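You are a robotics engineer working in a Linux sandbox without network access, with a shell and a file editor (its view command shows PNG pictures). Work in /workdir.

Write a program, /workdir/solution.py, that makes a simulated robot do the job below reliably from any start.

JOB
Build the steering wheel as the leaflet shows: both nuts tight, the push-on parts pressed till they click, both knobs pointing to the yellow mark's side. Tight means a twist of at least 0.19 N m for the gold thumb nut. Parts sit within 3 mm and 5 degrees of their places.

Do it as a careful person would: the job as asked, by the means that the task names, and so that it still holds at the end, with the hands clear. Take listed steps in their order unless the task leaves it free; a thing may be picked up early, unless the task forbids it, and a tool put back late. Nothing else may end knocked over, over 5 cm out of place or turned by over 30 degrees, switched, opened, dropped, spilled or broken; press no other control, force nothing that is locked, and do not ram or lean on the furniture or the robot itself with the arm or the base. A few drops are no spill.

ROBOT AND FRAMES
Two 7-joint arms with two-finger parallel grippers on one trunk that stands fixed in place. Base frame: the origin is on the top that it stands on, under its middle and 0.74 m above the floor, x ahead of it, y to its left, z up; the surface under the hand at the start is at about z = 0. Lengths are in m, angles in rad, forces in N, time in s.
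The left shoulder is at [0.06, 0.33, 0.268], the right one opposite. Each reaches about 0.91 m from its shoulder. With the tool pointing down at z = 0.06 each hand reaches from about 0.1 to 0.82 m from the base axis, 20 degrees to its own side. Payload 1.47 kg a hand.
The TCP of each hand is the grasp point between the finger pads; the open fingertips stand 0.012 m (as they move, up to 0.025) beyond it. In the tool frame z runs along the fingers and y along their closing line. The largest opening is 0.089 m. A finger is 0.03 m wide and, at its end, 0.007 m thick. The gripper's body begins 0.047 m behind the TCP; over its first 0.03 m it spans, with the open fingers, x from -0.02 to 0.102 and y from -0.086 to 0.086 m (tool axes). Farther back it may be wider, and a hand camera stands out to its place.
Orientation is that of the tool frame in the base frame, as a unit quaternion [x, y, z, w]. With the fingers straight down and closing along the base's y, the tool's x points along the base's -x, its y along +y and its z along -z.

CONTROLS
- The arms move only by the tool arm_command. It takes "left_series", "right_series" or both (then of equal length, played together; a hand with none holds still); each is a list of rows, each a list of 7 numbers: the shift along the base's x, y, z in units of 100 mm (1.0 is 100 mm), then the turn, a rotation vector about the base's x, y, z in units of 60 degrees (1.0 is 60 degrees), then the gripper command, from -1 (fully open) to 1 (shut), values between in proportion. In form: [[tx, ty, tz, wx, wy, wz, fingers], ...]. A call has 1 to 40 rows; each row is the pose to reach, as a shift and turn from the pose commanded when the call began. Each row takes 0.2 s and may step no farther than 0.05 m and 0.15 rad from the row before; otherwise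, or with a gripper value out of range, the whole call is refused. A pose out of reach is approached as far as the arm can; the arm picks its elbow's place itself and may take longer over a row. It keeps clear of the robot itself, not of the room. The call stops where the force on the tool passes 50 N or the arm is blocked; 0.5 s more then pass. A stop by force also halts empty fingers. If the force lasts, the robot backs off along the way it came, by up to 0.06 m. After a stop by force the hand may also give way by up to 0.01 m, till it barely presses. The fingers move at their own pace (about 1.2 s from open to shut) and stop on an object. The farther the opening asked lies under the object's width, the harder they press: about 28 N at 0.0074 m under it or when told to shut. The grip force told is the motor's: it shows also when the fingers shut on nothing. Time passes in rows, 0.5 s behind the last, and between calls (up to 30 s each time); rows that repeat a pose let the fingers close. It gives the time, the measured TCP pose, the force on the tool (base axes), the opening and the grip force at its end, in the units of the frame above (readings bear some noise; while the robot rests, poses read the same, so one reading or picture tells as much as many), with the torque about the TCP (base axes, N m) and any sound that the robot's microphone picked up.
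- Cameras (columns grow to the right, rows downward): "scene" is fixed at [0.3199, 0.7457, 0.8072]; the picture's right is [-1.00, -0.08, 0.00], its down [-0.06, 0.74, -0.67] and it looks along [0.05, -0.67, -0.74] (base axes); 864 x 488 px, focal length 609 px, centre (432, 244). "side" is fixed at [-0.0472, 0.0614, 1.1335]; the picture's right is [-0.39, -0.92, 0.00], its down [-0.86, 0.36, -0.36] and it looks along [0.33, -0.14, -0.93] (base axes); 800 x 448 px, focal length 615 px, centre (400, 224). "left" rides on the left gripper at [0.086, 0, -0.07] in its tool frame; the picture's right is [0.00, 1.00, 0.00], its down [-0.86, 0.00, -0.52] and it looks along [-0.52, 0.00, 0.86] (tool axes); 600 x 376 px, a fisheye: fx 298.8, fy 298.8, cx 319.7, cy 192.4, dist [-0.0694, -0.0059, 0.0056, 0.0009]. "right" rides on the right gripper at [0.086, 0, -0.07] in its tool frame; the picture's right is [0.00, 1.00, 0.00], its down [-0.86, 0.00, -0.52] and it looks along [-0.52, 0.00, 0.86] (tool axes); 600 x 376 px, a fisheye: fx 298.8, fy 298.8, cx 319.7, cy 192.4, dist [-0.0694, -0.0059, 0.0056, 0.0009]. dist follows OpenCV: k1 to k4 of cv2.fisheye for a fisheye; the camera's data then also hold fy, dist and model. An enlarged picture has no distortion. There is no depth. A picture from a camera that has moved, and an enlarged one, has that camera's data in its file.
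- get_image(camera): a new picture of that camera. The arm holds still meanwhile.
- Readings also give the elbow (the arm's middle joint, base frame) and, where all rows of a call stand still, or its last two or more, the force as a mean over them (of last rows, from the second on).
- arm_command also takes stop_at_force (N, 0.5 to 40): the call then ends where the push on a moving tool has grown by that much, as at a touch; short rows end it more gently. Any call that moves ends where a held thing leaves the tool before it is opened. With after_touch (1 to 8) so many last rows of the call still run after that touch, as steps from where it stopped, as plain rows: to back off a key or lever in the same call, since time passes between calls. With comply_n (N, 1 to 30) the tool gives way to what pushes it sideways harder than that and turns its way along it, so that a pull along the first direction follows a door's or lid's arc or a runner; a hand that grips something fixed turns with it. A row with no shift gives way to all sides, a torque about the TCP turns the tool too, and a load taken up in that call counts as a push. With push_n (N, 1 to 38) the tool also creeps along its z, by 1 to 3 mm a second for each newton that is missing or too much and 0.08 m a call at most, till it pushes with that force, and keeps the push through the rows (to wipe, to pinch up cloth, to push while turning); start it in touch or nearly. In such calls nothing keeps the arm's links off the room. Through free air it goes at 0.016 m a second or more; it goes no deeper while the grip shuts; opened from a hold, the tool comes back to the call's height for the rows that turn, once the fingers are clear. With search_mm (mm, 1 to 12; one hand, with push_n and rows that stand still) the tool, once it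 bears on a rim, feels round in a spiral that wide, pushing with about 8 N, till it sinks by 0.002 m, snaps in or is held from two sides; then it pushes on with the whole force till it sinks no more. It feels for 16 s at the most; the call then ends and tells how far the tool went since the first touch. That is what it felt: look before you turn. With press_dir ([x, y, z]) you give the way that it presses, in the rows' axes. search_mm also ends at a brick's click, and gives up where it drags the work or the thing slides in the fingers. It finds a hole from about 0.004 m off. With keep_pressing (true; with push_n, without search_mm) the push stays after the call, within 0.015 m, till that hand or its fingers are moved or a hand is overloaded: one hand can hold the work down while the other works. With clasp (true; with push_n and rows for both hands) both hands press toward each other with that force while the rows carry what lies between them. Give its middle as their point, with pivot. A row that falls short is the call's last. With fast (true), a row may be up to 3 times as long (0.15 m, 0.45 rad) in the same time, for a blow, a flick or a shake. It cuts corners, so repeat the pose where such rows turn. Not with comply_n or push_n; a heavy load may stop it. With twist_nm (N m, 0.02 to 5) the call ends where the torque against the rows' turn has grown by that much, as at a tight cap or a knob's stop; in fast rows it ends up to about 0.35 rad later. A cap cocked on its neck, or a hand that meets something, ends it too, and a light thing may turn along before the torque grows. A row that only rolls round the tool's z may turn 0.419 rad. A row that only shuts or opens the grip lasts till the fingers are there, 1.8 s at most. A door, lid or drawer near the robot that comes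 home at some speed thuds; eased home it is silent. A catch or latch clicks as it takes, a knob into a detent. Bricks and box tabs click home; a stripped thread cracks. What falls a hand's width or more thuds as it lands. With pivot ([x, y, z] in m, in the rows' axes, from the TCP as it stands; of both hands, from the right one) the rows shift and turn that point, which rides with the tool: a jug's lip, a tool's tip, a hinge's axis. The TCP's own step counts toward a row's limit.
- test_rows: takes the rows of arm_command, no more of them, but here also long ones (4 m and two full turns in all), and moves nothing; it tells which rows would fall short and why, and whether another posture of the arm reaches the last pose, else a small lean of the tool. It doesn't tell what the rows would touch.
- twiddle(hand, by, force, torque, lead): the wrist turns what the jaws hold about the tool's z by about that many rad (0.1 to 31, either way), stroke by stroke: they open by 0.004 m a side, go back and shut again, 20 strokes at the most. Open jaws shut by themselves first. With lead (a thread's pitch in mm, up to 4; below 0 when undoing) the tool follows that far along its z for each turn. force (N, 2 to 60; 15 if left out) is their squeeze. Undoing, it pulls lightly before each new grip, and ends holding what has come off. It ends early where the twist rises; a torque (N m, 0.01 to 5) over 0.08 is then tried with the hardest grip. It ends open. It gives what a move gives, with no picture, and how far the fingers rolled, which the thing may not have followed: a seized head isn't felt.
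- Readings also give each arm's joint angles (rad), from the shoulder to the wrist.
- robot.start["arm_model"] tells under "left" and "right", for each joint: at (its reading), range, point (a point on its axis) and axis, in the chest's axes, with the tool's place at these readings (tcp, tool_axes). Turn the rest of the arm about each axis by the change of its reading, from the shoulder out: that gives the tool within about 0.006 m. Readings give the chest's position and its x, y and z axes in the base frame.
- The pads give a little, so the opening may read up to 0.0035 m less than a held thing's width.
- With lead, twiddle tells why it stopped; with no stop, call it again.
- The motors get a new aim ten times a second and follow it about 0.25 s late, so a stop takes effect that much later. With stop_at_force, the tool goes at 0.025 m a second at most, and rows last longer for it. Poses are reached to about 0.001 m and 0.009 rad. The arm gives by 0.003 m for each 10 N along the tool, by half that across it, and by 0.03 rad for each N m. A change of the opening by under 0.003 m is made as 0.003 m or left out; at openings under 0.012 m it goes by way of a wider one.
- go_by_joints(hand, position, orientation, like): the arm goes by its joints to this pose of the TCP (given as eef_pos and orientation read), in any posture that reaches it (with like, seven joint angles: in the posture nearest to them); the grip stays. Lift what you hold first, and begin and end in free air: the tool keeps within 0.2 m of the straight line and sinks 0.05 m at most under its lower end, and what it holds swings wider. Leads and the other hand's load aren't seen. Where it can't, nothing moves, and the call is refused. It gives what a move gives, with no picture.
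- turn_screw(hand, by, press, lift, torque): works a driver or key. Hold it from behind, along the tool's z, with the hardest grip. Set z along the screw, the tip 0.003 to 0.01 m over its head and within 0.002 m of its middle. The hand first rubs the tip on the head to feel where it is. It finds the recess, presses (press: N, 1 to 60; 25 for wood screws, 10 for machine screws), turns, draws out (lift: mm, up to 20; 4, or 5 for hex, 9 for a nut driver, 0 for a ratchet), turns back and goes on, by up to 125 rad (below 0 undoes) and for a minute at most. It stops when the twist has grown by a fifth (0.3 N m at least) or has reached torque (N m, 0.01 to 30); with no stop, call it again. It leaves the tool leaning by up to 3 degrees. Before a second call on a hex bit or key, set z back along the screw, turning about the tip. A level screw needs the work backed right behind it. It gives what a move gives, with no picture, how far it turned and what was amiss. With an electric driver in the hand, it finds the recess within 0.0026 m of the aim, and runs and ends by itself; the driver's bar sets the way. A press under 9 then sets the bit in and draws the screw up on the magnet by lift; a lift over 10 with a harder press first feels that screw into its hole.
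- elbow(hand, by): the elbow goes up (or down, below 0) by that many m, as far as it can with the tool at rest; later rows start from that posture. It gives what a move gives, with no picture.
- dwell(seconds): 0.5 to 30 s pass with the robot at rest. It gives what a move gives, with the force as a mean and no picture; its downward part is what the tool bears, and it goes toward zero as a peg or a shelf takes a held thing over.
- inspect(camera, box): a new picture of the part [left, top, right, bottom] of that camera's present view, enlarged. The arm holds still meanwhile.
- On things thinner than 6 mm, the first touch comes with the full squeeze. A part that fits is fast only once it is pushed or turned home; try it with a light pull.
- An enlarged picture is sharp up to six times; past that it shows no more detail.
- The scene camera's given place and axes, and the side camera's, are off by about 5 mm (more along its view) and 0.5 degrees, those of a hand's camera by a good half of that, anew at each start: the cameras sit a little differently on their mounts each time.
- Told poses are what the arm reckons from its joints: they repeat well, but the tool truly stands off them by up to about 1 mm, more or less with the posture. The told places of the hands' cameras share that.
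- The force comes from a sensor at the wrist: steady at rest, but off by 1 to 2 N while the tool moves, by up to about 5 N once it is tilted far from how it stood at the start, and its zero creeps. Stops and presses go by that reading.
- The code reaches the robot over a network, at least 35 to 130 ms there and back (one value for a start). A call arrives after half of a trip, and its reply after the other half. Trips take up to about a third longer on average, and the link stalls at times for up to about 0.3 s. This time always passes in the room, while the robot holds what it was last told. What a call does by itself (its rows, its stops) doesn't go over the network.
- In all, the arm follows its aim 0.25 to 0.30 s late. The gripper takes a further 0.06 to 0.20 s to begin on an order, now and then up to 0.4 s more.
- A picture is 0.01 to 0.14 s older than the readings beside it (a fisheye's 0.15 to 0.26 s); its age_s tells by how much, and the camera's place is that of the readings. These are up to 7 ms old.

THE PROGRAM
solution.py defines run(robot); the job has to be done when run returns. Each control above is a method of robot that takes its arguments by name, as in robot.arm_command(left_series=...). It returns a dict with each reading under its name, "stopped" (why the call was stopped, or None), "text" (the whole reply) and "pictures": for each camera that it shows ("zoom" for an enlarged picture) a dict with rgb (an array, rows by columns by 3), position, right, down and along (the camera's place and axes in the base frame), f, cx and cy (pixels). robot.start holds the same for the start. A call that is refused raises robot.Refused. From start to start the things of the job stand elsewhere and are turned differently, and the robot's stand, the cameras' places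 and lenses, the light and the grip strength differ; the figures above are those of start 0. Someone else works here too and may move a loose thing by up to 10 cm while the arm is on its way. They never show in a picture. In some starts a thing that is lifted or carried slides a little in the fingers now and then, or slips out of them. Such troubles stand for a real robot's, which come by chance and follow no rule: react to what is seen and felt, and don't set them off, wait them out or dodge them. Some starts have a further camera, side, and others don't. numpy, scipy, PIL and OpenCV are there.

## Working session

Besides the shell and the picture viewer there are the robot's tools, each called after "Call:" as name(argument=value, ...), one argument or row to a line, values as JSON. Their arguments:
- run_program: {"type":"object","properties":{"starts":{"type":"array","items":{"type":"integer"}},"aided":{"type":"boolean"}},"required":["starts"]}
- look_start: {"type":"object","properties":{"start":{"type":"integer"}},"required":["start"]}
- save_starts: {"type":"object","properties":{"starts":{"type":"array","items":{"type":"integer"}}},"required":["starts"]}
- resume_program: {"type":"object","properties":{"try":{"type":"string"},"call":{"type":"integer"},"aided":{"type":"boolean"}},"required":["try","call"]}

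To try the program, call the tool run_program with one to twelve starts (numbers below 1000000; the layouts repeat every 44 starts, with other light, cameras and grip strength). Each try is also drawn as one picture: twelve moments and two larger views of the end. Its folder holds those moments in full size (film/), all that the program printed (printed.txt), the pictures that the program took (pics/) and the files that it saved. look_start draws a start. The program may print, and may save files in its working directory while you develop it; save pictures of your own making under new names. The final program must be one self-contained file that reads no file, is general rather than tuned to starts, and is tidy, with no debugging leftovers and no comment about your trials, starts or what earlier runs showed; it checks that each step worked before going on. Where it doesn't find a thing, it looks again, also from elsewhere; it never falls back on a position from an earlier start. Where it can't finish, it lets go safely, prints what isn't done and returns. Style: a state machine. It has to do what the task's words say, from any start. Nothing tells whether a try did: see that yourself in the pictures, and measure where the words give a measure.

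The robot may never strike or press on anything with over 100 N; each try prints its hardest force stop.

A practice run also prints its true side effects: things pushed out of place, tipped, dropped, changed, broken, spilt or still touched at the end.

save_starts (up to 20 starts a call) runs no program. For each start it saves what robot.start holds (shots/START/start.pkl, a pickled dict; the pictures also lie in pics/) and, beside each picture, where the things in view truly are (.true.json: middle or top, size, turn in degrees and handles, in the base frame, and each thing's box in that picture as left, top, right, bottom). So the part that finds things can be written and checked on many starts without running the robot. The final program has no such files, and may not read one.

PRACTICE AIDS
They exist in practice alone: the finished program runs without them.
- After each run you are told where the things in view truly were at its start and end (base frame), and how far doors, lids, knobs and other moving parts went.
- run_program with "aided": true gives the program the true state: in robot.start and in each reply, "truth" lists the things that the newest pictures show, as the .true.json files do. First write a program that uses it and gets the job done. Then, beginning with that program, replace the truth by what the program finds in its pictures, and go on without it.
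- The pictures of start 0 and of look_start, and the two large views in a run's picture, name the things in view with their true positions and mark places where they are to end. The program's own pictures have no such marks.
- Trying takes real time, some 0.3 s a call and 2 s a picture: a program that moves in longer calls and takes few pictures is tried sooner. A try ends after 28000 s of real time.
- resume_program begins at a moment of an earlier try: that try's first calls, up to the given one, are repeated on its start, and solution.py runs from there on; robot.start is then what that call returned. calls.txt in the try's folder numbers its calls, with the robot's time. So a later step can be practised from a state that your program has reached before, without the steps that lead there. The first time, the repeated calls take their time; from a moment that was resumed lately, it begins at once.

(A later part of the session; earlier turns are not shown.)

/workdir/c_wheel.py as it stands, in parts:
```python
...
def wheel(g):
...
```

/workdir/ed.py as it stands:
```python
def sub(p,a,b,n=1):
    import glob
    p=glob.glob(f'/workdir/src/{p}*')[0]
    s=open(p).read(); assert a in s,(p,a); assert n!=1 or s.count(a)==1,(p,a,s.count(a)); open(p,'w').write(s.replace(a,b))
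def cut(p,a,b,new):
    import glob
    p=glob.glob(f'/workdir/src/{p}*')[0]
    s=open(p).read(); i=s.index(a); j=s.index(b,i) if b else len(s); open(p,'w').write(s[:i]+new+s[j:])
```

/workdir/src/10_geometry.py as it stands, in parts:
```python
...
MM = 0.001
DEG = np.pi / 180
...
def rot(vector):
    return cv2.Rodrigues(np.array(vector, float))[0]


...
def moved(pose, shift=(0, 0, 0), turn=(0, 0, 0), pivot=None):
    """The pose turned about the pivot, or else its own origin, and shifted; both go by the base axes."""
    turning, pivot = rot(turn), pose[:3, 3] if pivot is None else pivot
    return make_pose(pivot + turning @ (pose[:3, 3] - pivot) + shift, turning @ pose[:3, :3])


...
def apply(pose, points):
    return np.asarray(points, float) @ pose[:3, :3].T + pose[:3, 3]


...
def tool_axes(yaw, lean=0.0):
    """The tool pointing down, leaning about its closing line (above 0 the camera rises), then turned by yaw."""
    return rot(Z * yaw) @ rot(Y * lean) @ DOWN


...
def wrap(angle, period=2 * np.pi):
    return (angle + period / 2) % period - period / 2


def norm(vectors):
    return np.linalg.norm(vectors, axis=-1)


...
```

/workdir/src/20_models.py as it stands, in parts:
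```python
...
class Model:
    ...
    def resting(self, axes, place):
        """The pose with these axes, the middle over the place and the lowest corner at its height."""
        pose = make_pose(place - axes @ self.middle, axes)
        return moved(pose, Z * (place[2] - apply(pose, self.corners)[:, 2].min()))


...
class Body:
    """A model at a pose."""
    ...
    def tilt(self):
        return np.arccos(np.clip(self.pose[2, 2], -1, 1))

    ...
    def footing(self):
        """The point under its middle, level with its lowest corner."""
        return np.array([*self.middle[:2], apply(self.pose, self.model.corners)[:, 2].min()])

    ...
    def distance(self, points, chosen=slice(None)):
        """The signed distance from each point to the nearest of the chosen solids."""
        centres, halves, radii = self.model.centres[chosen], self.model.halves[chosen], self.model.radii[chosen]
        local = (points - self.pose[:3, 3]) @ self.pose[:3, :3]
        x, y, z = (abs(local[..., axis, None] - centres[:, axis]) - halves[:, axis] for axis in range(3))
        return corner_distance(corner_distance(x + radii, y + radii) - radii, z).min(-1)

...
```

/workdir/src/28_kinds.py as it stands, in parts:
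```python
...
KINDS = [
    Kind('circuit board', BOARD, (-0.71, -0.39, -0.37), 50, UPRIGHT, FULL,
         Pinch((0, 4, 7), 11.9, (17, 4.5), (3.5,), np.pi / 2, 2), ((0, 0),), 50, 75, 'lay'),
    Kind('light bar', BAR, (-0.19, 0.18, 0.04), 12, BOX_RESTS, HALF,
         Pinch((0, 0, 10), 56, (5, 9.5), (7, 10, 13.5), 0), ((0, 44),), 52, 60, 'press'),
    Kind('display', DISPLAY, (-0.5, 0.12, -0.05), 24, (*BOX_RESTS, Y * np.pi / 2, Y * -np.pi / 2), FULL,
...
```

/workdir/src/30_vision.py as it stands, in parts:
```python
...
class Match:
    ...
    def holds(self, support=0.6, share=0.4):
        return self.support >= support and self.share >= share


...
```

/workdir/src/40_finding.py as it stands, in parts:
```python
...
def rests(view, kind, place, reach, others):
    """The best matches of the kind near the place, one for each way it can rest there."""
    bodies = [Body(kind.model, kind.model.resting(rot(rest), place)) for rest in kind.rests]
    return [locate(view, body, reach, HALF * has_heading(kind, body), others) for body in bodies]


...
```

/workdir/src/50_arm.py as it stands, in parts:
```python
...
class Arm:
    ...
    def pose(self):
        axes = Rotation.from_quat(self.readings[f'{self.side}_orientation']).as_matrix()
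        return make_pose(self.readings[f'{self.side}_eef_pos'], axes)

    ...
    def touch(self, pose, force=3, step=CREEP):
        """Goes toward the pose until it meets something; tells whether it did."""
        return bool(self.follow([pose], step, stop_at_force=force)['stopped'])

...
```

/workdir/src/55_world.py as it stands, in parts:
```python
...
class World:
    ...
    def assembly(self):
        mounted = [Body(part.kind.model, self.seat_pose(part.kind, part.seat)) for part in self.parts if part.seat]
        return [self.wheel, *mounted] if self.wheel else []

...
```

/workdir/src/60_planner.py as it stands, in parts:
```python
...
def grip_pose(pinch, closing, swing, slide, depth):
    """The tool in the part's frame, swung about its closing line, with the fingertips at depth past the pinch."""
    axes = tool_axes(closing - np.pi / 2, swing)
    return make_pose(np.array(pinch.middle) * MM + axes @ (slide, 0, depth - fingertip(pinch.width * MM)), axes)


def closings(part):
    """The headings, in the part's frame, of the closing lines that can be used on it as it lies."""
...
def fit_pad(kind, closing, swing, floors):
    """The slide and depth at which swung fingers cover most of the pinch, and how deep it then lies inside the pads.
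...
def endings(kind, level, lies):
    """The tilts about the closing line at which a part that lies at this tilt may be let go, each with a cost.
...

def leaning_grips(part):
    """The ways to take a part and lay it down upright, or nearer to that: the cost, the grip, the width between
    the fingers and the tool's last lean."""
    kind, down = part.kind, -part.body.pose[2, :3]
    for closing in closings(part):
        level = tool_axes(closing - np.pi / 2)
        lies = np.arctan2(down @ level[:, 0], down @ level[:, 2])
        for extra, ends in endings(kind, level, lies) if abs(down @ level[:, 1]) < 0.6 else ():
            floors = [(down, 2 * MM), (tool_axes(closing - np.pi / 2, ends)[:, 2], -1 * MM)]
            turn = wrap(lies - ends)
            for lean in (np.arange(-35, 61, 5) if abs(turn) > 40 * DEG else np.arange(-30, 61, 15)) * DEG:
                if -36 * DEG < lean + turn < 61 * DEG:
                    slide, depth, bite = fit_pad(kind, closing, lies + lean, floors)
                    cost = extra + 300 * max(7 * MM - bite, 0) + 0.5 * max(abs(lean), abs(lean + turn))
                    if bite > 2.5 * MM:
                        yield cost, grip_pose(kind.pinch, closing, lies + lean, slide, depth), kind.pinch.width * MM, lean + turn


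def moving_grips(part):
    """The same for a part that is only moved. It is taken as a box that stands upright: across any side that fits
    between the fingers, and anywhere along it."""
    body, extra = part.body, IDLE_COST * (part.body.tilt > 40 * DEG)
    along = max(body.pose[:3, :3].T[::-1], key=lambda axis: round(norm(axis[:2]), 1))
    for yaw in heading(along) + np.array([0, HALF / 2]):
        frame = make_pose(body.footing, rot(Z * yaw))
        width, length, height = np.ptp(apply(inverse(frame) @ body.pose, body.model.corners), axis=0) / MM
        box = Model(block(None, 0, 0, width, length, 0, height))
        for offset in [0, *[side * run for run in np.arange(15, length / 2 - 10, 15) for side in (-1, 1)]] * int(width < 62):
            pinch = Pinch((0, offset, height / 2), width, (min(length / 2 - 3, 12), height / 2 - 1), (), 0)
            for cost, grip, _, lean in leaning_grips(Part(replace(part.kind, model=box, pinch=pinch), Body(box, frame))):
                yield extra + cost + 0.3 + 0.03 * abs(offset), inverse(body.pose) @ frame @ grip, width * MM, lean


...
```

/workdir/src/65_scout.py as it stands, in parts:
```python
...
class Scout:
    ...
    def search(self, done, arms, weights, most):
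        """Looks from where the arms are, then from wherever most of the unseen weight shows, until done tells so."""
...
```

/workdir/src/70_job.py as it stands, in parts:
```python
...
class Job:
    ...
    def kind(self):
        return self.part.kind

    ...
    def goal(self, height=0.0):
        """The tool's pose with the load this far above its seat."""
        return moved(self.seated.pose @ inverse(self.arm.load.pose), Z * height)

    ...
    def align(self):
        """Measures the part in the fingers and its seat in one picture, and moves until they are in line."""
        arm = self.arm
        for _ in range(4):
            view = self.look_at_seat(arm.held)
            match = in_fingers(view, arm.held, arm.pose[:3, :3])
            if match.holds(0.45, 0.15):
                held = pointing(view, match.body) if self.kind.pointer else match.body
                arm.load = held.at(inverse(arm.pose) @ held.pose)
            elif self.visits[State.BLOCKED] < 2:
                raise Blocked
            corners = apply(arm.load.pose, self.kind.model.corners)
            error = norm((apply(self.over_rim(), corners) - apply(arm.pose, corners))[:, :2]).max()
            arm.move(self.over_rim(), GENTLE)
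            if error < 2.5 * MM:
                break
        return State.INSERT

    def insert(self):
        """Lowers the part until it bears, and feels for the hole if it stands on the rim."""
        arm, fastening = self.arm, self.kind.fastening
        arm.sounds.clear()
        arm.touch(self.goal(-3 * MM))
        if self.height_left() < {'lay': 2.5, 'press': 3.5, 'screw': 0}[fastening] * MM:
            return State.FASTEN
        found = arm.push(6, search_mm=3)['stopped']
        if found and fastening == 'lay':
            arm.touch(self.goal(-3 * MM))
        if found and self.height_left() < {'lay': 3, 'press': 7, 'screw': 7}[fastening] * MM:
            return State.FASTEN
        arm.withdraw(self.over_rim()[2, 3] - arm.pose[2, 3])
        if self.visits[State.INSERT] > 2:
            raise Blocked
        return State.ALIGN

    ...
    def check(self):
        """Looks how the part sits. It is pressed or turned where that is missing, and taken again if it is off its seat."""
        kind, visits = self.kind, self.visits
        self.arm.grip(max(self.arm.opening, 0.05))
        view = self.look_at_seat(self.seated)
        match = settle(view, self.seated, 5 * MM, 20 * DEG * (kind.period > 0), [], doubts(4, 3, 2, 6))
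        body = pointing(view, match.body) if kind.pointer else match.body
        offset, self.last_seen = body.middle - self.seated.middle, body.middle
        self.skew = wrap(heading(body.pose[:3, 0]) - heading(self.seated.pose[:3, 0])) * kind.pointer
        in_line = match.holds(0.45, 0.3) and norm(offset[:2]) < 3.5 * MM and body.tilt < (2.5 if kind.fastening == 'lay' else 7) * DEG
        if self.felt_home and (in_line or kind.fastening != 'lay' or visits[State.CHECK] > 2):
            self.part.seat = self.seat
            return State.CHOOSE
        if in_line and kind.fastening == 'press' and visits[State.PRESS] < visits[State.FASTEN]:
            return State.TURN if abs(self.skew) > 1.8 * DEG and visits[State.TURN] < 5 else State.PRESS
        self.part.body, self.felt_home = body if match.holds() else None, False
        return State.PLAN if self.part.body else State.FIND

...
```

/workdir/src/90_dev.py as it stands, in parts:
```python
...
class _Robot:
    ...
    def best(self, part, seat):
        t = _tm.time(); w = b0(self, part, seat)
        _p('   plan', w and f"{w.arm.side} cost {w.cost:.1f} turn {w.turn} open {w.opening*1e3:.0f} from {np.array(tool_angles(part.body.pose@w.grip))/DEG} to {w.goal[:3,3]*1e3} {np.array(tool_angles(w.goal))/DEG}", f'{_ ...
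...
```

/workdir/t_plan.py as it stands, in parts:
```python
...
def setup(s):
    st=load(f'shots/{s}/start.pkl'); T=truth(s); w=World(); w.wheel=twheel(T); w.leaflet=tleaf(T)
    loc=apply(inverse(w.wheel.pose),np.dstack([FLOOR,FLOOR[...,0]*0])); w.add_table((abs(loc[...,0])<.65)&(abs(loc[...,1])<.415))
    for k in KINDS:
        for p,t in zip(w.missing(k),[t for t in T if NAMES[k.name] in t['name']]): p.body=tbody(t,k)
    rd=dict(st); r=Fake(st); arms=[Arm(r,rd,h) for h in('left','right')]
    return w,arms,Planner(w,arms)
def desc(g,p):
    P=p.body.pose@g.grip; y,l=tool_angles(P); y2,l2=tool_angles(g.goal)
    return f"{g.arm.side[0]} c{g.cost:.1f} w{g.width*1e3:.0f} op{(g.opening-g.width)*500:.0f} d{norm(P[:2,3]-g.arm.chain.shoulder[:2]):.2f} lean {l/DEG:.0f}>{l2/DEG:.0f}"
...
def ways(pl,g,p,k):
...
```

```bash
cd /workdir && grep -h in_fingers runs/026_start?/log.txt | sed -E 's/ +/ /g; s/\[ /[/g' | awk '{print $3,$4,$6,$7}' | sort -k2 | head -12; python3 - <<'E'
import glob,re
for r in sorted(glob.glob('/workdir/runs/026_start?')):
    L=open(r+'/log.txt').read().split('\n'); st=None
    for a,b in zip(L,L[1:]):
        if a.startswith('=='): st=a.split()[1]
        if st=='CHECK' and a.strip().startswith('settle') and b.strip().startswith('settle') and 'ERR' in a and 'ERR' in b:
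            f=lambda l:[float(x) for x in re.search(r'ERR \[(.*?)\]',l)[1].split()]
            d=[round(y-x,1) for x,y in zip(f(a),f(b))]
            if max(map(abs,d[:2]))>1.3 or float(re.search(r'su(\S+)',b)[1])<.65 or float(re.search(r' t([\d.]+)',b)[1])>2: print(r[-6:],b.split()[1:7],d,re.search(r' t([\d.]+)',b)[1])
E
python3 rp.py 026_start3:298
```

```text
sh1.00 su0.42 red cap
sh0.84 su0.46 red cap
sh0.83 su0.50 red cap
sh0.84 su0.54 red cap
sh1.00 su0.58 red cap
sh1.00 su0.59 red cap
sh1.00 su0.68 hand grip
sh0.84 su0.70 red cap
sh0.86 su0.73 orange knob
sh1.00 su0.80 hand grip
sh0.90 su0.82 hand grip
sh1.00 su0.82 hand grip
start1 ['#204', 'sh1.00', 'su0.91', 'ev204', 'hand', 'grip'] [1.7, 0.2, -1.9] 0.6
start1 ['#213', 'sh1.00', 'su0.89', 'ev199', 'hand', 'grip'] [1.5, 0.0, -1.4] 1.8
start1 ['#243', 'sh1.00', 'su0.93', 'ev216', 'hand', 'grip'] [1.6, -0.3, -1.5] 1.0
start1 ['#292', 'sh1.00', 'su1.00', 'ev67', 'red', 'cap'] [-3.0, 0.5, -1.6] 0.2
start2 ['#211', 'sh1.00', 'su0.89', 'ev197', 'hand', 'grip'] [2.3, 0.2, -2.1] 0.7
start2 ['#252', 'sh1.00', 'su0.82', 'ev160', 'hand', 'grip'] [1.6, 0.8, -1.4] 0.9
start2 ['#261', 'sh1.00', 'su0.78', 'ev144', 'hand', 'grip'] [1.6, 0.0, -0.5] 1.0
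start3 ['#224', 'sh1.00', 'su0.92', 'ev212', 'hand', 'grip'] [1.7, -0.1, -1.4] 0.2
start3 ['#251', 'sh1.00', 'su0.80', 'ev145', 'hand', 'grip'] [1.8, -0.1, 2.6] 3.6
start4 ['#72', 'sh0.93', 'su0.95', 'ev1038', 'face', 'plate'] [1.6, 0.1, -0.2] 0.7
start4 ['#221', 'sh1.00', 'su0.78', 'ev135', 'hand', 'grip'] [3.2, -0.1, 1.3] 2.6
start4 ['#249', 'sh1.00', 'su0.76', 'ev128', 'hand', 'grip'] [2.5, 0.7, 0.9] 1.6
start4 ['#258', 'sh1.00', 'su0.76', 'ev130', 'hand', 'grip'] [2.3, 0.1, 1.7] 2.3
```

View /workdir/v/a.png

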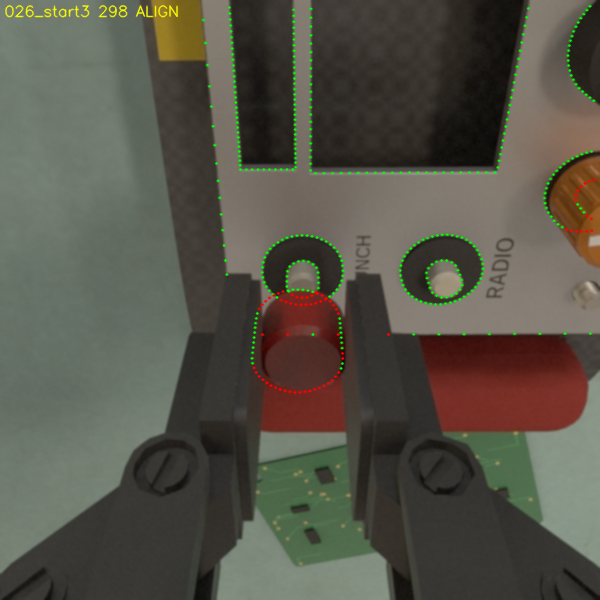

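```bash
cd /workdir && python3 - <<'E'
from ed import *
sub('70',"            if match.holds(0.45, 0.15):","            if match.holds(0.35, 0.15):")
sub('70',"arm.touch(self.goal(-3 * MM))","arm.touch(self.goal(-6 * MM))",2)
sub('70',"""        in_line = match.holds(0.45, 0.3) and norm(offset[:2]) < 3.5 * MM and body.tilt < (2.5 if kind.fastening == 'lay' else 7) * DEG
""","""        slack, tilt = (3.5 * MM, 2.5 * DEG) if kind.fastening == 'lay' else (4.5 * MM, 7 * DEG)
        in_line = match.holds(0.45, 0.3) and norm(offset[:2]) < slack and body.tilt < tilt
""")
E
cat > t_onwheel.py <<'E'
from t_plan import *
rng=np.random.default_rng(int(sys.argv[1]))
def sink(b,bodies):
    skin=apply(b.pose,b.model.skin)
    for z in np.arange(0.1,-0.001,-0.0005):
        p=skin+Z*z
        if min(p[:,2].min(),*[o.distance(p).min() for o in bodies],*[b.moved(Z*z).distance(apply(o.pose,o.model.skin)).min() for o in bodies])<0: break
    return b.moved(Z*z)
names=sys.argv[3:]; res=collections.Counter()
for it in range(int(sys.argv[2])):
    s=int(rng.choice([0,1,2,3,4,5,6])); w,arms,pl=setup(s); k=[k for k in KINDS if any(n in k.name for n in names)]; k=k[rng.integers(len(k))]
    for q in KINDS[:KINDS.index(k)]:
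        for p,seat in zip([p for p in w.parts if p.kind is q],q.seats): p.seat=seat; p.body=None
    p=next(p for p in w.parts if p.kind is k); seat=k.seats[0]
    for tr in range(200):
        rest=rng.integers(len(k.rests)); tilt=rot(rot(Z*rng.uniform(0,7))@X*rng.uniform(0,25 if k.model.span<.07 else 14)*DEG*(k.model.span>.02 or rng.random()<.2))
        loc=np.array([rng.uniform(-.12,.12),rng.uniform(-.06,.06),0])
        if k.model.span>.07: loc*=.4
        b=sink(Body(k.model,k.model.resting(tilt@rot(Z*rng.uniform(0,7))@rot(k.rests[rest]),apply(w.wheel.pose,loc))),w.assembly())
        z=b.footing[2]*1e3
        if min(abs(z-h) for h in (46,52,69,71,66))<1.3 or (k.model.span>.05 and z<80): break
    p.body=b; t0=time.time(); g=pl.best(p,seat); dt=time.time()-t0
    x=ways(pl,g,p,k) if g else 'NONE'; key=(k.name.split()[-1],rest); res[key+(bool(g) and 'NO' not in x,)]+=1
    if 'NO' in x or dt>10: print(s,k.name,'rest',rest,'tilt %.0f'%(b.tilt/DEG),(loc*1e3).round()[:2],'z%.0f'%z,g and desc(g,p),x,'%.1fs'%dt,flush=True)
print(sorted(res.items()))
E
(timeout 550 python3 t_onwheel.py 1 60 cap knob nut > o1.txt 2>&1 &) ; timeout 550 python3 t_onwheel.py 2 50 bar display grip board face > o2.txt 2>&1; sleep 5; cat o1.txt o2.txt | sed 's/np.int64//g'
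```

```text
3 blue cap rest 0 tilt 0 [-44.  23.] z71 None NONE 2.5s
0 red cap rest 1 tilt 90 [-95.  16.] z45 None NONE 0.2s
0 green cap rest 1 tilt 90 [ 74. -19.] z68 None NONE 0.3s
1 display rest 5 tilt 77 [ 28. -26.] z51 None NONE 1.8s
6 hand grip rest 1 tilt 73 [-33.  19.] z76 None NONE 1.8s
6 hand grip rest 1 tilt 74 [-3. 54.] z73 None NONE 1.8s
3 hand grip rest 1 tilt 68 [-46.  28.] z75 None NONE 1.9s
0 hand grip rest 1 tilt 83 [84. 23.] z67 None NONE 2.6s
[(('bar', (0), True), 5), (('bar', (1), True), 1), (('bar', (2), True), 4), (('bar', (3), True), 2), (('board', (0), True), 14), (('display', (0), True), 1), (('display', (2), True), 1), (('display', (3), True), 1), (('display', (5), False), 1), (('grip', (0), True), 4), (('grip', (1), False), 4), (('grip', (2), True), 3), (('plate', (0), True), 9)]
```

```bash
cd /workdir && sleep 120; cat o1.txt | sed 's/np.int64//g'; ps aux | grep t_onwheel | head -3
```

```text
3 blue cap rest 0 tilt 0 [-44.  23.] z71 None NONE 2.5s
0 red cap rest 1 tilt 90 [-95.  16.] z45 None NONE 0.2s
0 green cap rest 1 tilt 90 [ 74. -19.] z68 None NONE 0.3s
0 yellow cap rest 2 tilt 180 [-94. -36.] z46 None NONE 2.4s
0 yellow cap rest 1 tilt 90 [-88. -54.] z66 None NONE 0.3s
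5 blue cap rest 1 tilt 90 [10. -9.] z71 None NONE 0.3s
4 yellow cap rest 1 tilt 90 [-96.  -3.] z45 None NONE 0.2s
3 blue cap rest 1 tilt 90 [-19. -57.] z68 None NONE 0.3s
6 red cap rest 1 tilt 90 [ 69. -17.] z68 None NONE 0.3s
agent     6954  0.0  0.0   7696  3224 ?        S    22:20   0:00 timeout 550 python3 t_onwheel.py 1 60 cap knob nut
agent     6984  0.0  0.0   4320  2660 ?        S    22:22   0:00 grep t_onwheel
```

```bash
cd /workdir && pkill -f t_onwheel; python3 - <<'E'
from ed import *
cut('60',"def leaning_grips(","def moving_grips(",'''def leaning_grips(part):
    """The ways to take a part and lay it down upright, or nearer to that: the cost, the grip, the width between
    the fingers and the tool's last lean. Where it lies on other things, there are shallow grips too."""
    kind, down = part.kind, -part.body.pose[2, :3]
    rooms = np.array([2, 6, 10, 14] if part.body.footing[2] > 3 * MM and not kind.pinch.ledge else [2]) * MM
    for closing, room in itertools.product(closings(part), rooms):
        level = tool_axes(closing - np.pi / 2)
        lies = np.arctan2(down @ level[:, 0], down @ level[:, 2])
        for extra, ends in endings(kind, level, lies) if abs(down @ level[:, 1]) < 0.6 else ():
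            floors = [(down, room), (tool_axes(closing - np.pi / 2, ends)[:, 2], -1 * MM)]
            turn = wrap(lies - ends)
            for lean in (np.arange(-35, 61, 5) if abs(turn) > 40 * DEG else np.arange(-30, 61, 15)) * DEG:
                if -36 * DEG < lean + turn < 61 * DEG:
                    slide, depth, bite = fit_pad(kind, closing, lies + lean, floors)
                    cost = extra + 300 * max(7 * MM - bite, 0) + 0.5 * max(abs(lean), abs(lean + turn)) + 30 * (room - rooms[0])
                    if bite > 2.5 * MM:
                        yield cost, grip_pose(kind.pinch, closing, lies + lean, slide, depth), kind.pinch.width * MM, lean + turn


''')
E
sed -i 's/^    for tr in range(200):/    for tr in range(60):/; s/for z in np.arange(0.1,-0.001,-0.0005):/for z in np.arange(0.095,0.04,-0.0007):/; s/^    skin=apply(b.pose,b.model.skin)$/    skin=apply(b.pose,b.model.skin); bodies=[o for o in bodies if o.distance(b.middle*(1,1,0)+Z*.07)<b.model.span+.03]; osk=np.vstack([apply(o.pose,o.model.skin) for o in bodies]); osk=osk[norm((osk-b.middle)[:,:2])<b.model.span]; osk=np.vstack([osk,[9,9,9]])/; s/,\*\[b.moved(Z\*z).distance(apply(o.pose,o.model.skin)).min() for o in bodies\])/,b.moved(Z*z).distance(osk).min())/' t_onwheel.py
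(timeout 400 python3 t_onwheel.py 1 70 cap knob nut > o1.txt 2>&1 &) ; timeout 400 python3 t_onwheel.py 2 60 bar display grip > o2.txt 2>&1; sleep 45; cat o1.txt o2.txt | sed 's/np.int64//g'
```

```text
0 red cap rest 1 tilt 90 [-95.  16.] z45 None NONE 0.6s
6 purple knob rest 2 tilt 180 [30. 23.] z72 r c1.4 w20 op8 d0.47 lean 40>-29  13.8s
4 orange knob rest 2 tilt 180 [ 26. -56.] z68 l c1.6 w20 op8 d0.47 lean 40>-29  12.9s
4 display rest 4 tilt 104 [25. 56.] z70 None NONE 1.7s
0 hand grip rest 1 tilt 90 [-37.  21.] z80 None NONE 1.9s
Traceback (most recent call last):
  File "/workdir/t_onwheel.py", line 22, in <module>
    p.body=b; t0=time.time(); g=pl.best(p,seat); dt=time.time()-t0
                                ~~~~~~~^^^^^^^^
  File "sol", line 1348, in best
  File "sol", line 1293, in shifting
  File "sol", line 1302, in workable
  File "sol", line 1293, in shifting
  File "sol", line 1302, in workable
  File "sol", line 1293, in shifting
  File "sol", line 1302, in workable
  File "sol", line 1293, in shifting
  File "sol", line 1302, in workable
  File "sol", line 1293, in shifting
  File "sol", line 1302, in workable
  File "sol", line 1293, in shifting
  File "sol", line 1302, in workable
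  File "sol", line 1293, in shifting
  File "sol", line 1302, in workable
  File "sol", line 1293, in shifting
  File "sol", line 1302, in workable
  File "sol", line 1293, in shifting
  File "sol", line 1302, in workable
  File "sol", line 1293, in shifting
  File "sol", line 1302, in workable
  File "sol", line 1293, in shifting
  File "sol", line 1302, in workable
  File "sol", line 1293, in shifting
  File "sol", line 1302, in workable
  File "sol", line 1293, in shifting
  File "sol", line 1302, in workable
  File "sol", line 1293, in shifting
  File "sol", line 1302, in workable
  File "sol", line 1293, in shifting
  File "sol", line 1302, in workable
  File "sol", line 1293, in shifting
  File "sol", line 1302, in workable
  File "sol", line 1293, in shifting
  File "sol", line 1302, in workable
  File "sol", line 1293, in shifting
  File "sol", line 1302, in workable
  File "sol", line 1293, in shifting
  File "sol", line 1302, in workable
  File "sol", line 1293, in shifting
  File "sol", line 1302, in workable
  File "sol", line 1293, in shifting
  File "sol", line 1302, in workable
  File "sol", line 1293, in shifting
  File "sol", line 1302, in workable
  File "sol", line 1293, in shifting
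  File "sol", line 1302, in workable
  File "sol", line 1293, in shifting
  File "sol", line 1302, in workable
  File "sol", line 1293, in shifting
  File "sol", line 1302, in workable
  File "sol", line 1293, in shifting
  File "sol", line 1302, in workable
  File "sol", line 1293, in shifting
  File "sol", line 1302, in workable
  File "sol", line 1293, in shifting
  File "sol", line 1302, in workable
  File "sol", line 1293, in shifting
  File "sol", line 1302, in workable
  File "sol", line 1293, in shifting
  File "sol", line 1302, in workable
  File "sol", line 1293, in shifting
  File "sol", line 1302, in workable
  File "sol", line 1293, in shifting
  File "sol", line 1302, in workable
  File "sol", line 1293, in shifting
  File "sol", line 1302, in workable
  File "sol", line 1293, in shifting
  File "sol", line 1302, in workable
  File "sol", line 1293, in shifting
  File "sol", line 1302, in workable
  File "sol", line 1293, in shifting
  File "sol", line 1302, in workable
  File "sol", line 1293, in shifting
  File "sol", line 1302, in workable
  File "sol", line 1293, in shifting
  File "sol", line 1302, in workable
  File "sol", line 1293, in shifting
  File "sol", line 1302, in workable
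  File "sol", line 1293, in shifting
  File "sol", line 1302, in workable
  File "sol", line 1293, in shifting
  File "sol", line 1302, in workable
  File "sol", line 1293, in shifting
  File "sol", line 1302, in workable
  File "sol", line 1293, in shifting
  File "sol", line 1302, in workable
  File "sol", line 1293, in shifting
  File "sol", line 1302, in workable
  File "sol", line 1293, in shifting
  File "sol", line 1302, in workable
  File "sol", line 1293, in shifting
  File "sol", line 1302, in workable
  File "sol", line 1293, in shifting
  File "sol", line 1302, in workable
  File "sol", line 1293, in shifting
  File "sol", line 1302, in workable
  File "sol", line 1293, in shifting
  File "sol", line 1302, in workable
  File "sol", line 1293, in shifting
  File "sol", line 1302, in workable
  File "sol", line 1293, in shifting
  File "sol", line 1302, in workable
  File "sol", line 1293, in shifting
  File "sol", line 1302, in workable
  File "sol", line 1293, in shifting
  File "sol", line 1302, in workable
  File "sol", line 1293, in shifting
  File "sol", line 1302, in workable
  File "sol", line 1293, in shifting
  File "sol", line 1302, in workable
  File "sol", line 1293, in shifting
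  File "sol", line 1302, in workable
  File "sol", line 1293, in shifting
  File "sol", line 1302, in workable
  File "sol", line 1293, in shifting
  File "sol", line 1302, in workable
  File "sol", line 1293, in shifting
  File "sol", line 1302, in workable
  File "sol", line 1293, in shifting
  File "sol", line 1302, in workable
  File "sol", line 1293, in shifting
  File "sol", line 1302, in workable
  File "sol", line 1293, in shifting
  File "sol", line 1302, in workable
  File "sol", line 1293, in shifting
  File "sol", line 1302, in workable
  File "sol", line 1293, in shifting
  File "sol", line 1302, in workable
  File "sol", line 1293, in shifting
  File "sol", line 1302, in workable
  File "sol", line 1293, in shifting
  File "sol", line 1302, in workable
  File "sol", line 1293, in shifting
  File "sol", line 1302, in workable
  File "sol", line 1293, in shifting
  File "sol", line 1302, in workable
  File "sol", line 1293, in shifting
  File "sol", line 1302, in workable
  File "sol", line 1293, in shifting
  File "sol", line 1302, in workable
  File "sol", line 1293, in shifting
  File "sol", line 1302, in workable
  File "sol", line 1293, in shifting
  File "sol", line 1302, in workable
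  File "sol", line 1293, in shifting
  File "sol", line 1302, in workable
  File "sol", line 1293, in shifting
  File "sol", line 1302, in workable
  File "sol", line 1293, in shifting
  File "sol", line 1302, in workable
  File "sol", line 1293, in shifting
  File "sol", line 1302, in workable
  File "sol", line 1293, in shifting
  File "sol", line 1302, in workable
  File "sol", line 1293, in shifting
  File "sol", line 1302, in workable
  File "sol", line 1293, in shifting
  File "sol", line 1302, in workable
  File "sol", line 1293, in shifting
  File "sol", line 1302, in workable
  File "sol", line 1293, in shifting
  File "sol", line 1302, in workable
  File "sol", line 1293, in shifting
  File "sol", line 1302, in workable
  File "sol", line 1293, in shifting
  File "sol", line 1302, in workable
  File "sol", line 1293, in shifting
  File "sol", line 1302, in workable
  File "sol", line 1293, in shifting
  File "sol", line 1302, in workable
  File "sol", line 1293, in shifting
  File "sol", line 1302, in workable
  File "sol", line 1293, in shifting
  File "sol", line 1302, in workable
  File "sol", line 1293, in shifting
  File "sol", line 1302, in workable
  File "sol", line 1293, in shifting
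  File "sol", line 1302, in workable
  File "sol", line 1293, in shifting
  File "sol", line 1302, in workable
  File "sol", line 1293, in shifting
  File "sol", line 1302, in workable
  File "sol", line 1293, in shifting
  File "sol", line 1302, in workable
  File "sol", line 1293, in shifting
  File "sol", line 1302, in workable
  File "sol", line 1293, in shifting
  File "sol", line 1302, in workable
  File "sol", line 1293, in shifting
  File "sol", line 1302, in workable
  File "sol", line 1293, in shifting
  File "sol", line 1302, in workable
  File "sol", line 1293, in shifting
  File "sol", line 1302, in workable
  File "sol", line 1293, in shifting
  File "sol", line 1302, in workable
  File "sol", line 1293, in shifting
  File "sol", line 1302, in workable
  File "sol", line 1293, in shifting
  File "sol", line 1302, in workable
  File "sol", line 1293, in shifting
  File "sol", line 1302, in workable
  File "sol", line 1293, in shifting
  File "sol", line 1302, in workable
  File "sol", line 1293, in shifting
  File "sol", line 1302, in workable
  File "sol", line 1293, in shifting
  File "sol", line 1302, in workable
  File "sol", line 1293, in shifting
  File "sol", line 1302, in workable
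  File "sol", line 1293, in shifting
  File "sol", line 1302, in workable
  File "sol", line 1293, in shifting
  File "sol", line 1302, in workable
  File "sol", line 1293, in shifting
  File "sol", line 1302, in workable
  File "sol", line 1293, in shifting
  File "sol", line 1302, in workable
  File "sol", line 1293, in shifting
  File "sol", line 1302, in workable
  File "sol", line 1293, in shifting
  File "sol", line 1302, in workable
  File "sol", line 1293, in shifting
  File "sol", line 1302, in workable
  File "sol", line 1293, in shifting
  File "sol", line 1302, in workable
  File "sol", line 1293, in shifting
  File "sol", line 1302, in workable
  File "sol", line 1293, in shifting
  File "sol", line 1302, in workable
  File "sol", line 1293, in shifting
  File "sol", line 1302, in workable
  File "sol", line 1293, in shifting
  File "sol", line 1302, in workable
  File "sol", line 1293, in shifting
  File "sol", line 1302, in workable
  File "sol", line 1293, in shifting
  File "sol", line 1302, in workable
  File "sol", line 1293, in shifting
  File "sol", line 1302, in workable
  File "sol", line 1293, in shifting
  File "sol", line 1302, in workable
  File "sol", line 1293, in shifting
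  File "sol", line 1302, in workable
  File "sol", line 1293, in shifting
  File "sol", line 1302, in workable
  File "sol", line 1293, in shifting
  File "sol", line 1302, in workable
  File "sol", line 1293, in shifting
  File "sol", line 1302, in workable
  File "sol", line 1293, in shifting
  File "sol", line 1302, in workable
  File "sol", line 1293, in shifting
  File "sol", line 1302, in workable
  File "sol", line 1293, in shifting
  File "sol", line 1302, in workable
  File "sol", line 1293, in shifting
  File "sol", line 1302, in workable
  File "sol", line 1293, in shifting
  File "sol", line 1302, in workable
  File "sol", line 1293, in shifting
  File "sol", line 1302, in workable
  File "sol", line 1293, in shifting
  File "sol", line 1302, in workable
  File "sol", line 1293, in shifting
  File "sol", line 1302, in workable
  File "sol", line 1293, in shifting
  File "sol", line 1302, in workable
  File "sol", line 1293, in shifting
  File "sol", line 1302, in workable
  File "sol", line 1293, in shifting
  File "sol", line 1302, in workable
  File "sol", line 1293, in shifting
  File "sol", line 1302, in workable
  File "sol", line 1293, in shifting
  File "sol", line 1302, in workable
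  File "sol", line 1293, in shifting
  File "sol", line 1302, in workable
  File "sol", line 1293, in shifting
  File "sol", line 1302, in workable
  File "sol", line 1293, in shifting
  File "sol", line 1302, in workable
  File "sol", line 1293, in shifting
  File "sol", line 1302, in workable
  File "sol", line 1293, in shifting
  File "sol", line 1302, in workable
  File "sol", line 1293, in shifting
  File "sol", line 1302, in workable
  File "sol", line 1293, in shifting
  File "sol", line 1302, in workable
  File "sol", line 1293, in shifting
  File "sol", line 1302, in workable
  File "sol", line 1293, in shifting
  File "sol", line 1302, in workable
  File "sol", line 1293, in shifting
  File "sol", line 1302, in workable
  File "sol", line 1293, in shifting
  File "sol", line 1302, in workable
  File "sol", line 1293, in shifting
  File "sol", line 1302, in workable
  File "sol", line 1293, in shifting
  File "sol", line 1302, in workable
  File "sol", line 1293, in shifting
  File "sol", line 1302, in workable
  File "sol", line 1293, in shifting
  File "sol", line 1302, in workable
  File "sol", line 1293, in shifting
  File "sol", line 1302, in workable
  File "sol", line 1293, in shifting
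  File "sol", line 1302, in workable
  File "sol", line 1293, in shifting
  File "sol", line 1302, in workable
  File "sol", line 1293, in shifting
  File "sol", line 1302, in workable
  File "sol", line 1293, in shifting
  File "sol", line 1302, in workable
  File "sol", line 1293, in shifting
  File "sol", line 1302, in workable
  File "sol", line 1293, in shifting
  File "sol", line 1302, in workable
  File "sol", line 1293, in shifting
  File "sol", line 1302, in workable
  File "sol", line 1293, in shifting
  File "sol", line 1302, in workable
  File "sol", line 1293, in shifting
  File "sol", line 1302, in workable
  File "sol", line 1293, in shifting
  File "sol", line 1302, in workable
  File "sol", line 1293, in shifting
  File "sol", line 1302, in workable
  File "sol", line 1293, in shifting
  File "sol", line 1302, in workable
  File "sol", line 1293, in shifting
  File "sol", line 1302, in workable
  File "sol", line 1293, in shifting
  File "sol", line 1302, in workable
  File "sol", line 1293, in shifting
  File "sol", line 1302, in workable
  File "sol", line 1293, in shifting
  File "sol", line 1302, in workable
  File "sol", line 1293, in shifting
  File "sol", line 1302, in workable
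  File "sol", line 1293, in shifting
  File "sol", line 1302, in workable
  File "sol", line 1293, in shifting
  File "sol", line 1302, in workable
  File "sol", line 1293, in shifting
  File "sol", line 1302, in workable
  File "sol", line 1293, in shifting
  File "sol", line 1302, in workable
  File "sol", line 1293, in shifting
  File "sol", line 1302, in workable
  File "sol", line 1293, in shifting
  File "sol", line 1302, in workable
  File "sol", line 1293, in shifting
  File "sol", line 1302, in workable
  File "sol", line 1293, in shifting
  File "sol", line 1302, in workable
  File "sol", line 1293, in shifting
  File "sol", line 1302, in workable
  File "sol", line 1293, in shifting
  File "sol", line 1302, in workable
  File "sol", line 1293, in shifting
  File "sol", line 1302, in workable
  File "sol", line 1293, in shifting
  File "sol", line 1302, in workable
  File "sol", line 1293, in shifting
  File "sol", line 1302, in workable
  File "sol", line 1293, in shifting
  File "sol", line 1302, in workable
  File "sol", line 1293, in shifting
  File "sol", line 1302, in workable
  File "sol", line 1293, in shifting
  File "sol", line 1302, in workable
  File "sol", line 1293, in shifting
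  File "sol", line 1302, in workable
  File "sol", line 1293, in shifting
  File "sol", line 1302, in workable
  File "sol", line 1293, in shifting
  File "sol", line 1302, in workable
  File "sol", line 1293, in shifting
  File "sol", line 1302, in workable
  File "sol", line 1293, in shifting
  File "sol", line 1302, in workable
  File "sol", line 1293, in shifting
  File "sol", line 1302, in workable
  File "sol", line 1293, in shifting
  File "sol", line 1302, in workable
  File "sol", line 1293, in shifting
  File "sol", line 1302, in workable
< truncated lines 401-604 >
...workable
  File "sol", line 1293, in shifting
  File "sol", line 1302, in workable
  File "sol", line 1293, in shifting
  File "sol", line 1302, in workable
  File "sol", line 1293, in shifting
  File "sol", line 1302, in workable
  File "sol", line 1293, in shifting
  File "sol", line 1302, in workable
  File "sol", line 1293, in shifting
  File "sol", line 1302, in workable
  File "sol", line 1293, in shifting
  File "sol", line 1302, in workable
  File "sol", line 1293, in shifting
  File "sol", line 1302, in workable
  File "sol", line 1293, in shifting
  File "sol", line 1302, in workable
  File "sol", line 1293, in shifting
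  File "sol", line 1302, in workable
  File "sol", line 1293, in shifting
  File "sol", line 1302, in workable
  File "sol", line 1293, in shifting
  File "sol", line 1302, in workable
  File "sol", line 1293, in shifting
  File "sol", line 1302, in workable
  File "sol", line 1293, in shifting
  File "sol", line 1302, in workable
  File "sol", line 1293, in shifting
  File "sol", line 1302, in workable
  File "sol", line 1293, in shifting
  File "sol", line 1302, in workable
  File "sol", line 1293, in shifting
  File "sol", line 1302, in workable
  File "sol", line 1293, in shifting
  File "sol", line 1302, in workable
  File "sol", line 1293, in shifting
  File "sol", line 1302, in workable
  File "sol", line 1293, in shifting
  File "sol", line 1302, in workable
  File "sol", line 1293, in shifting
  File "sol", line 1302, in workable
  File "sol", line 1293, in shifting
  File "sol", line 1302, in workable
  File "sol", line 1293, in shifting
  File "sol", line 1302, in workable
  File "sol", line 1293, in shifting
  File "sol", line 1302, in workable
  File "sol", line 1293, in shifting
  File "sol", line 1302, in workable
  File "sol", line 1293, in shifting
  File "sol", line 1302, in workable
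  File "sol", line 1293, in shifting
  File "sol", line 1302, in workable
  File "sol", line 1293, in shifting
  File "sol", line 1302, in workable
  File "sol", line 1293, in shifting
  File "sol", line 1302, in workable
  File "sol", line 1293, in shifting
  File "sol", line 1302, in workable
  File "sol", line 1293, in shifting
  File "sol", line 1302, in workable
  File "sol", line 1293, in shifting
  File "sol", line 1302, in workable
  File "sol", line 1293, in shifting
  File "sol", line 1302, in workable
  File "sol", line 1293, in shifting
  File "sol", line 1302, in workable
  File "sol", line 1293, in shifting
  File "sol", line 1302, in workable
  File "sol", line 1293, in shifting
  File "sol", line 1302, in workable
  File "sol", line 1293, in shifting
  File "sol", line 1302, in workable
  File "sol", line 1293, in shifting
  File "sol", line 1302, in workable
  File "sol", line 1293, in shifting
  File "sol", line 1302, in workable
  File "sol", line 1293, in shifting
  File "sol", line 1302, in workable
  File "sol", line 1293, in shifting
  File "sol", line 1302, in workable
  File "sol", line 1293, in shifting
  File "sol", line 1302, in workable
  File "sol", line 1293, in shifting
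  File "sol", line 1302, in workable
  File "sol", line 1293, in shifting
  File "sol", line 1302, in workable
  File "sol", line 1293, in shifting
  File "sol", line 1302, in workable
  File "sol", line 1293, in shifting
  File "sol", line 1302, in workable
  File "sol", line 1293, in shifting
  File "sol", line 1302, in workable
  File "sol", line 1293, in shifting
  File "sol", line 1302, in workable
  File "sol", line 1293, in shifting
  File "sol", line 1302, in workable
  File "sol", line 1293, in shifting
  File "sol", line 1302, in workable
  File "sol", line 1293, in shifting
  File "sol", line 1302, in workable
  File "sol", line 1293, in shifting
  File "sol", line 1302, in workable
  File "sol", line 1293, in shifting
  File "sol", line 1302, in workable
  File "sol", line 1293, in shifting
  File "sol", line 1302, in workable
  File "sol", line 1293, in shifting
  File "sol", line 1302, in workable
  File "sol", line 1293, in shifting
  File "sol", line 1302, in workable
  File "sol", line 1293, in shifting
  File "sol", line 1302, in workable
  File "sol", line 1293, in shifting
  File "sol", line 1302, in workable
  File "sol", line 1293, in shifting
  File "sol", line 1302, in workable
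  File "sol", line 1293, in shifting
  File "sol", line 1302, in workable
  File "sol", line 1293, in shifting
  File "sol", line 1302, in workable
  File "sol", line 1293, in shifting
  File "sol", line 1302, in workable
  File "sol", line 1293, in shifting
  File "sol", line 1302, in workable
  File "sol", line 1293, in shifting
  File "sol", line 1302, in workable
  File "sol", line 1293, in shifting
  File "sol", line 1302, in workable
  File "sol", line 1293, in shifting
  File "sol", line 1302, in workable
  File "sol", line 1293, in shifting
  File "sol", line 1302, in workable
  File "sol", line 1293, in shifting
  File "sol", line 1302, in workable
  File "sol", line 1293, in shifting
  File "sol", line 1302, in workable
  File "sol", line 1293, in shifting
  File "sol", line 1302, in workable
  File "sol", line 1293, in shifting
  File "sol", line 1302, in workable
  File "sol", line 1293, in shifting
  File "sol", line 1302, in workable
  File "sol", line 1293, in shifting
  File "sol", line 1302, in workable
  File "sol", line 1293, in shifting
  File "sol", line 1302, in workable
  File "sol", line 1293, in shifting
  File "sol", line 1302, in workable
  File "sol", line 1293, in shifting
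  File "sol", line 1302, in workable
  File "sol", line 1293, in shifting
  File "sol", line 1302, in workable
  File "sol", line 1293, in shifting
  File "sol", line 1302, in workable
  File "sol", line 1293, in shifting
  File "sol", line 1302, in workable
  File "sol", line 1293, in shifting
  File "sol", line 1302, in workable
  File "sol", line 1293, in shifting
  File "sol", line 1302, in workable
  File "sol", line 1293, in shifting
  File "sol", line 1302, in workable
  File "sol", line 1293, in shifting
  File "sol", line 1302, in workable
  File "sol", line 1293, in shifting
  File "sol", line 1302, in workable
  File "sol", line 1293, in shifting
  File "sol", line 1302, in workable
  File "sol", line 1293, in shifting
  File "sol", line 1302, in workable
  File "sol", line 1293, in shifting
  File "sol", line 1302, in workable
  File "sol", line 1293, in shifting
  File "sol", line 1302, in workable
  File "sol", line 1293, in shifting
  File "sol", line 1302, in workable
  File "sol", line 1293, in shifting
  File "sol", line 1302, in workable
  File "sol", line 1293, in shifting
  File "sol", line 1302, in workable
  File "sol", line 1293, in shifting
  File "sol", line 1302, in workable
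  File "sol", line 1293, in shifting
  File "sol", line 1302, in workable
  File "sol", line 1293, in shifting
  File "sol", line 1302, in workable
  File "sol", line 1293, in shifting
  File "sol", line 1302, in workable
  File "sol", line 1293, in shifting
  File "sol", line 1302, in workable
  File "sol", line 1293, in shifting
  File "sol", line 1302, in workable
  File "sol", line 1293, in shifting
  File "sol", line 1302, in workable
  File "sol", line 1293, in shifting
  File "sol", line 1302, in workable
  File "sol", line 1293, in shifting
  File "sol", line 1302, in workable
  File "sol", line 1293, in shifting
  File "sol", line 1302, in workable
  File "sol", line 1293, in shifting
  File "sol", line 1302, in workable
  File "sol", line 1293, in shifting
  File "sol", line 1302, in workable
  File "sol", line 1293, in shifting
  File "sol", line 1302, in workable
  File "sol", line 1293, in shifting
  File "sol", line 1302, in workable
  File "sol", line 1293, in shifting
  File "sol", line 1302, in workable
  File "sol", line 1293, in shifting
  File "sol", line 1302, in workable
  File "sol", line 1293, in shifting
  File "sol", line 1302, in workable
  File "sol", line 1293, in shifting
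  File "sol", line 1302, in workable
  File "sol", line 1293, in shifting
  File "sol", line 1302, in workable
  File "sol", line 1293, in shifting
  File "sol", line 1302, in workable
  File "sol", line 1293, in shifting
  File "sol", line 1302, in workable
  File "sol", line 1293, in shifting
  File "sol", line 1302, in workable
  File "sol", line 1293, in shifting
  File "sol", line 1302, in workable
  File "sol", line 1293, in shifting
  File "sol", line 1302, in workable
  File "sol", line 1293, in shifting
  File "sol", line 1302, in workable
  File "sol", line 1293, in shifting
  File "sol", line 1302, in workable
  File "sol", line 1293, in shifting
  File "sol", line 1302, in workable
  File "sol", line 1293, in shifting
  File "sol", line 1302, in workable
  File "sol", line 1293, in shifting
  File "sol", line 1302, in workable
  File "sol", line 1293, in shifting
  File "sol", line 1302, in workable
  File "sol", line 1293, in shifting
  File "sol", line 1302, in workable
  File "sol", line 1293, in shifting
  File "sol", line 1302, in workable
  File "sol", line 1293, in shifting
  File "sol", line 1302, in workable
  File "sol", line 1293, in shifting
  File "sol", line 1302, in workable
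  File "sol", line 1293, in shifting
  File "sol", line 1302, in workable
  File "sol", line 1293, in shifting
  File "sol", line 1302, in workable
  File "sol", line 1293, in shifting
  File "sol", line 1302, in workable
  File "sol", line 1293, in shifting
  File "sol", line 1302, in workable
  File "sol", line 1293, in shifting
  File "sol", line 1302, in workable
  File "sol", line 1293, in shifting
  File "sol", line 1302, in workable
  File "sol", line 1293, in shifting
  File "sol", line 1302, in workable
  File "sol", line 1293, in shifting
  File "sol", line 1302, in workable
  File "sol", line 1293, in shifting
  File "sol", line 1302, in workable
  File "sol", line 1293, in shifting
  File "sol", line 1302, in workable
  File "sol", line 1293, in shifting
  File "sol", line 1302, in workable
  File "sol", line 1293, in shifting
  File "sol", line 1302, in workable
  File "sol", line 1293, in shifting
  File "sol", line 1302, in workable
  File "sol", line 1293, in shifting
  File "sol", line 1302, in workable
  File "sol", line 1293, in shifting
  File "sol", line 1302, in workable
  File "sol", line 1293, in shifting
  File "sol", line 1302, in workable
  File "sol", line 1293, in shifting
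  File "sol", line 1302, in workable
  File "sol", line 1293, in shifting
  File "sol", line 1302, in workable
  File "sol", line 1293, in shifting
  File "sol", line 1302, in workable
  File "sol", line 1293, in shifting
  File "sol", line 1302, in workable
  File "sol", line 1293, in shifting
  File "sol", line 1302, in workable
  File "sol", line 1293, in shifting
  File "sol", line 1302, in workable
  File "sol", line 1293, in shifting
  File "sol", line 1302, in workable
  File "sol", line 1293, in shifting
  File "sol", line 1302, in workable
  File "sol", line 1293, in shifting
  File "sol", line 1302, in workable
  File "sol", line 1293, in shifting
  File "sol", line 1302, in workable
  File "sol", line 1293, in shifting
  File "sol", line 1302, in workable
  File "sol", line 1293, in shifting
  File "sol", line 1302, in workable
  File "sol", line 1293, in shifting
  File "sol", line 1302, in workable
  File "sol", line 1293, in shifting
  File "sol", line 1302, in workable
  File "sol", line 1293, in shifting
  File "sol", line 1302, in workable
  File "sol", line 1293, in shifting
  File "sol", line 1302, in workable
  File "sol", line 1293, in shifting
  File "sol", line 1302, in workable
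  File "sol", line 1293, in shifting
  File "sol", line 1302, in workable
  File "sol", line 1293, in shifting
  File "sol", line 1302, in workable
  File "sol", line 1293, in shifting
  File "sol", line 1302, in workable
  File "sol", line 1293, in shifting
  File "sol", line 1302, in workable
  File "sol", line 1293, in shifting
  File "sol", line 1302, in workable
  File "sol", line 1293, in shifting
  File "sol", line 1302, in workable
  File "sol", line 1293, in shifting
  File "sol", line 1302, in workable
  File "sol", line 1293, in shifting
  File "sol", line 1302, in workable
  File "sol", line 1293, in shifting
  File "sol", line 1302, in workable
  File "sol", line 1293, in shifting
  File "sol", line 1302, in workable
  File "sol", line 1293, in shifting
  File "sol", line 1302, in workable
  File "sol", line 1293, in shifting
  File "sol", line 1302, in workable
  File "sol", line 1293, in shifting
  File "sol", line 1302, in workable
  File "sol", line 1293, in shifting
  File "sol", line 1302, in workable
  File "sol", line 1293, in shifting
  File "sol", line 1302, in workable
  File "sol", line 1293, in shifting
  File "sol", line 1302, in workable
  File "sol", line 1293, in shifting
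  File "sol", line 1302, in workable
  File "sol", line 1293, in shifting
  File "sol", line 1302, in workable
  File "sol", line 1293, in shifting
  File "sol", line 1302, in workable
  File "sol", line 1293, in shifting
  File "sol", line 1302, in workable
  File "sol", line 1293, in shifting
  File "sol", line 1302, in workable
  File "sol", line 1293, in shifting
  File "sol", line 1302, in workable
  File "sol", line 1293, in shifting
  File "sol", line 1302, in workable
  File "sol", line 1293, in shifting
  File "sol", line 1302, in workable
  File "sol", line 1293, in shifting
  File "sol", line 1302, in workable
  File "sol", line 1293, in shifting
  File "sol", line 1302, in workable
  File "sol", line 1293, in shifting
  File "sol", line 1302, in workable
  File "sol", line 1293, in shifting
  File "sol", line 1302, in workable
  File "sol", line 1293, in shifting
  File "sol", line 1302, in workable
  File "sol", line 1293, in shifting
  File "sol", line 1302, in workable
  File "sol", line 1293, in shifting
  File "sol", line 1302, in workable
  File "sol", line 1293, in shifting
  File "sol", line 1302, in workable
  File "sol", line 1293, in shifting
  File "sol", line 1302, in workable
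  File "sol", line 1293, in shifting
  File "sol", line 1302, in workable
  File "sol", line 1293, in shifting
  File "sol", line 1302, in workable
  File "sol", line 1293, in shifting
  File "sol", line 1302, in workable
  File "sol", line 1293, in shifting
  File "sol", line 1302, in workable
  File "sol", line 1293, in shifting
  File "sol", line 1302, in workable
  File "sol", line 1293, in shifting
  File "sol", line 1302, in workable
  File "sol", line 1293, in shifting
  File "sol", line 1302, in workable
  File "sol", line 1293, in shifting
  File "sol", line 1302, in workable
  File "sol", line 1293, in shifting
  File "sol", line 1302, in workable
  File "sol", line 1287, in shifting
  File "sol", line 1245, in pickup
  File "sol", line 1219, in station
  File "sol", line 810, in solve
  File "sol", line 799, in frames
  File "sol", line 35, in make_pose
RecursionError: maximum recursion depth exceeded
```

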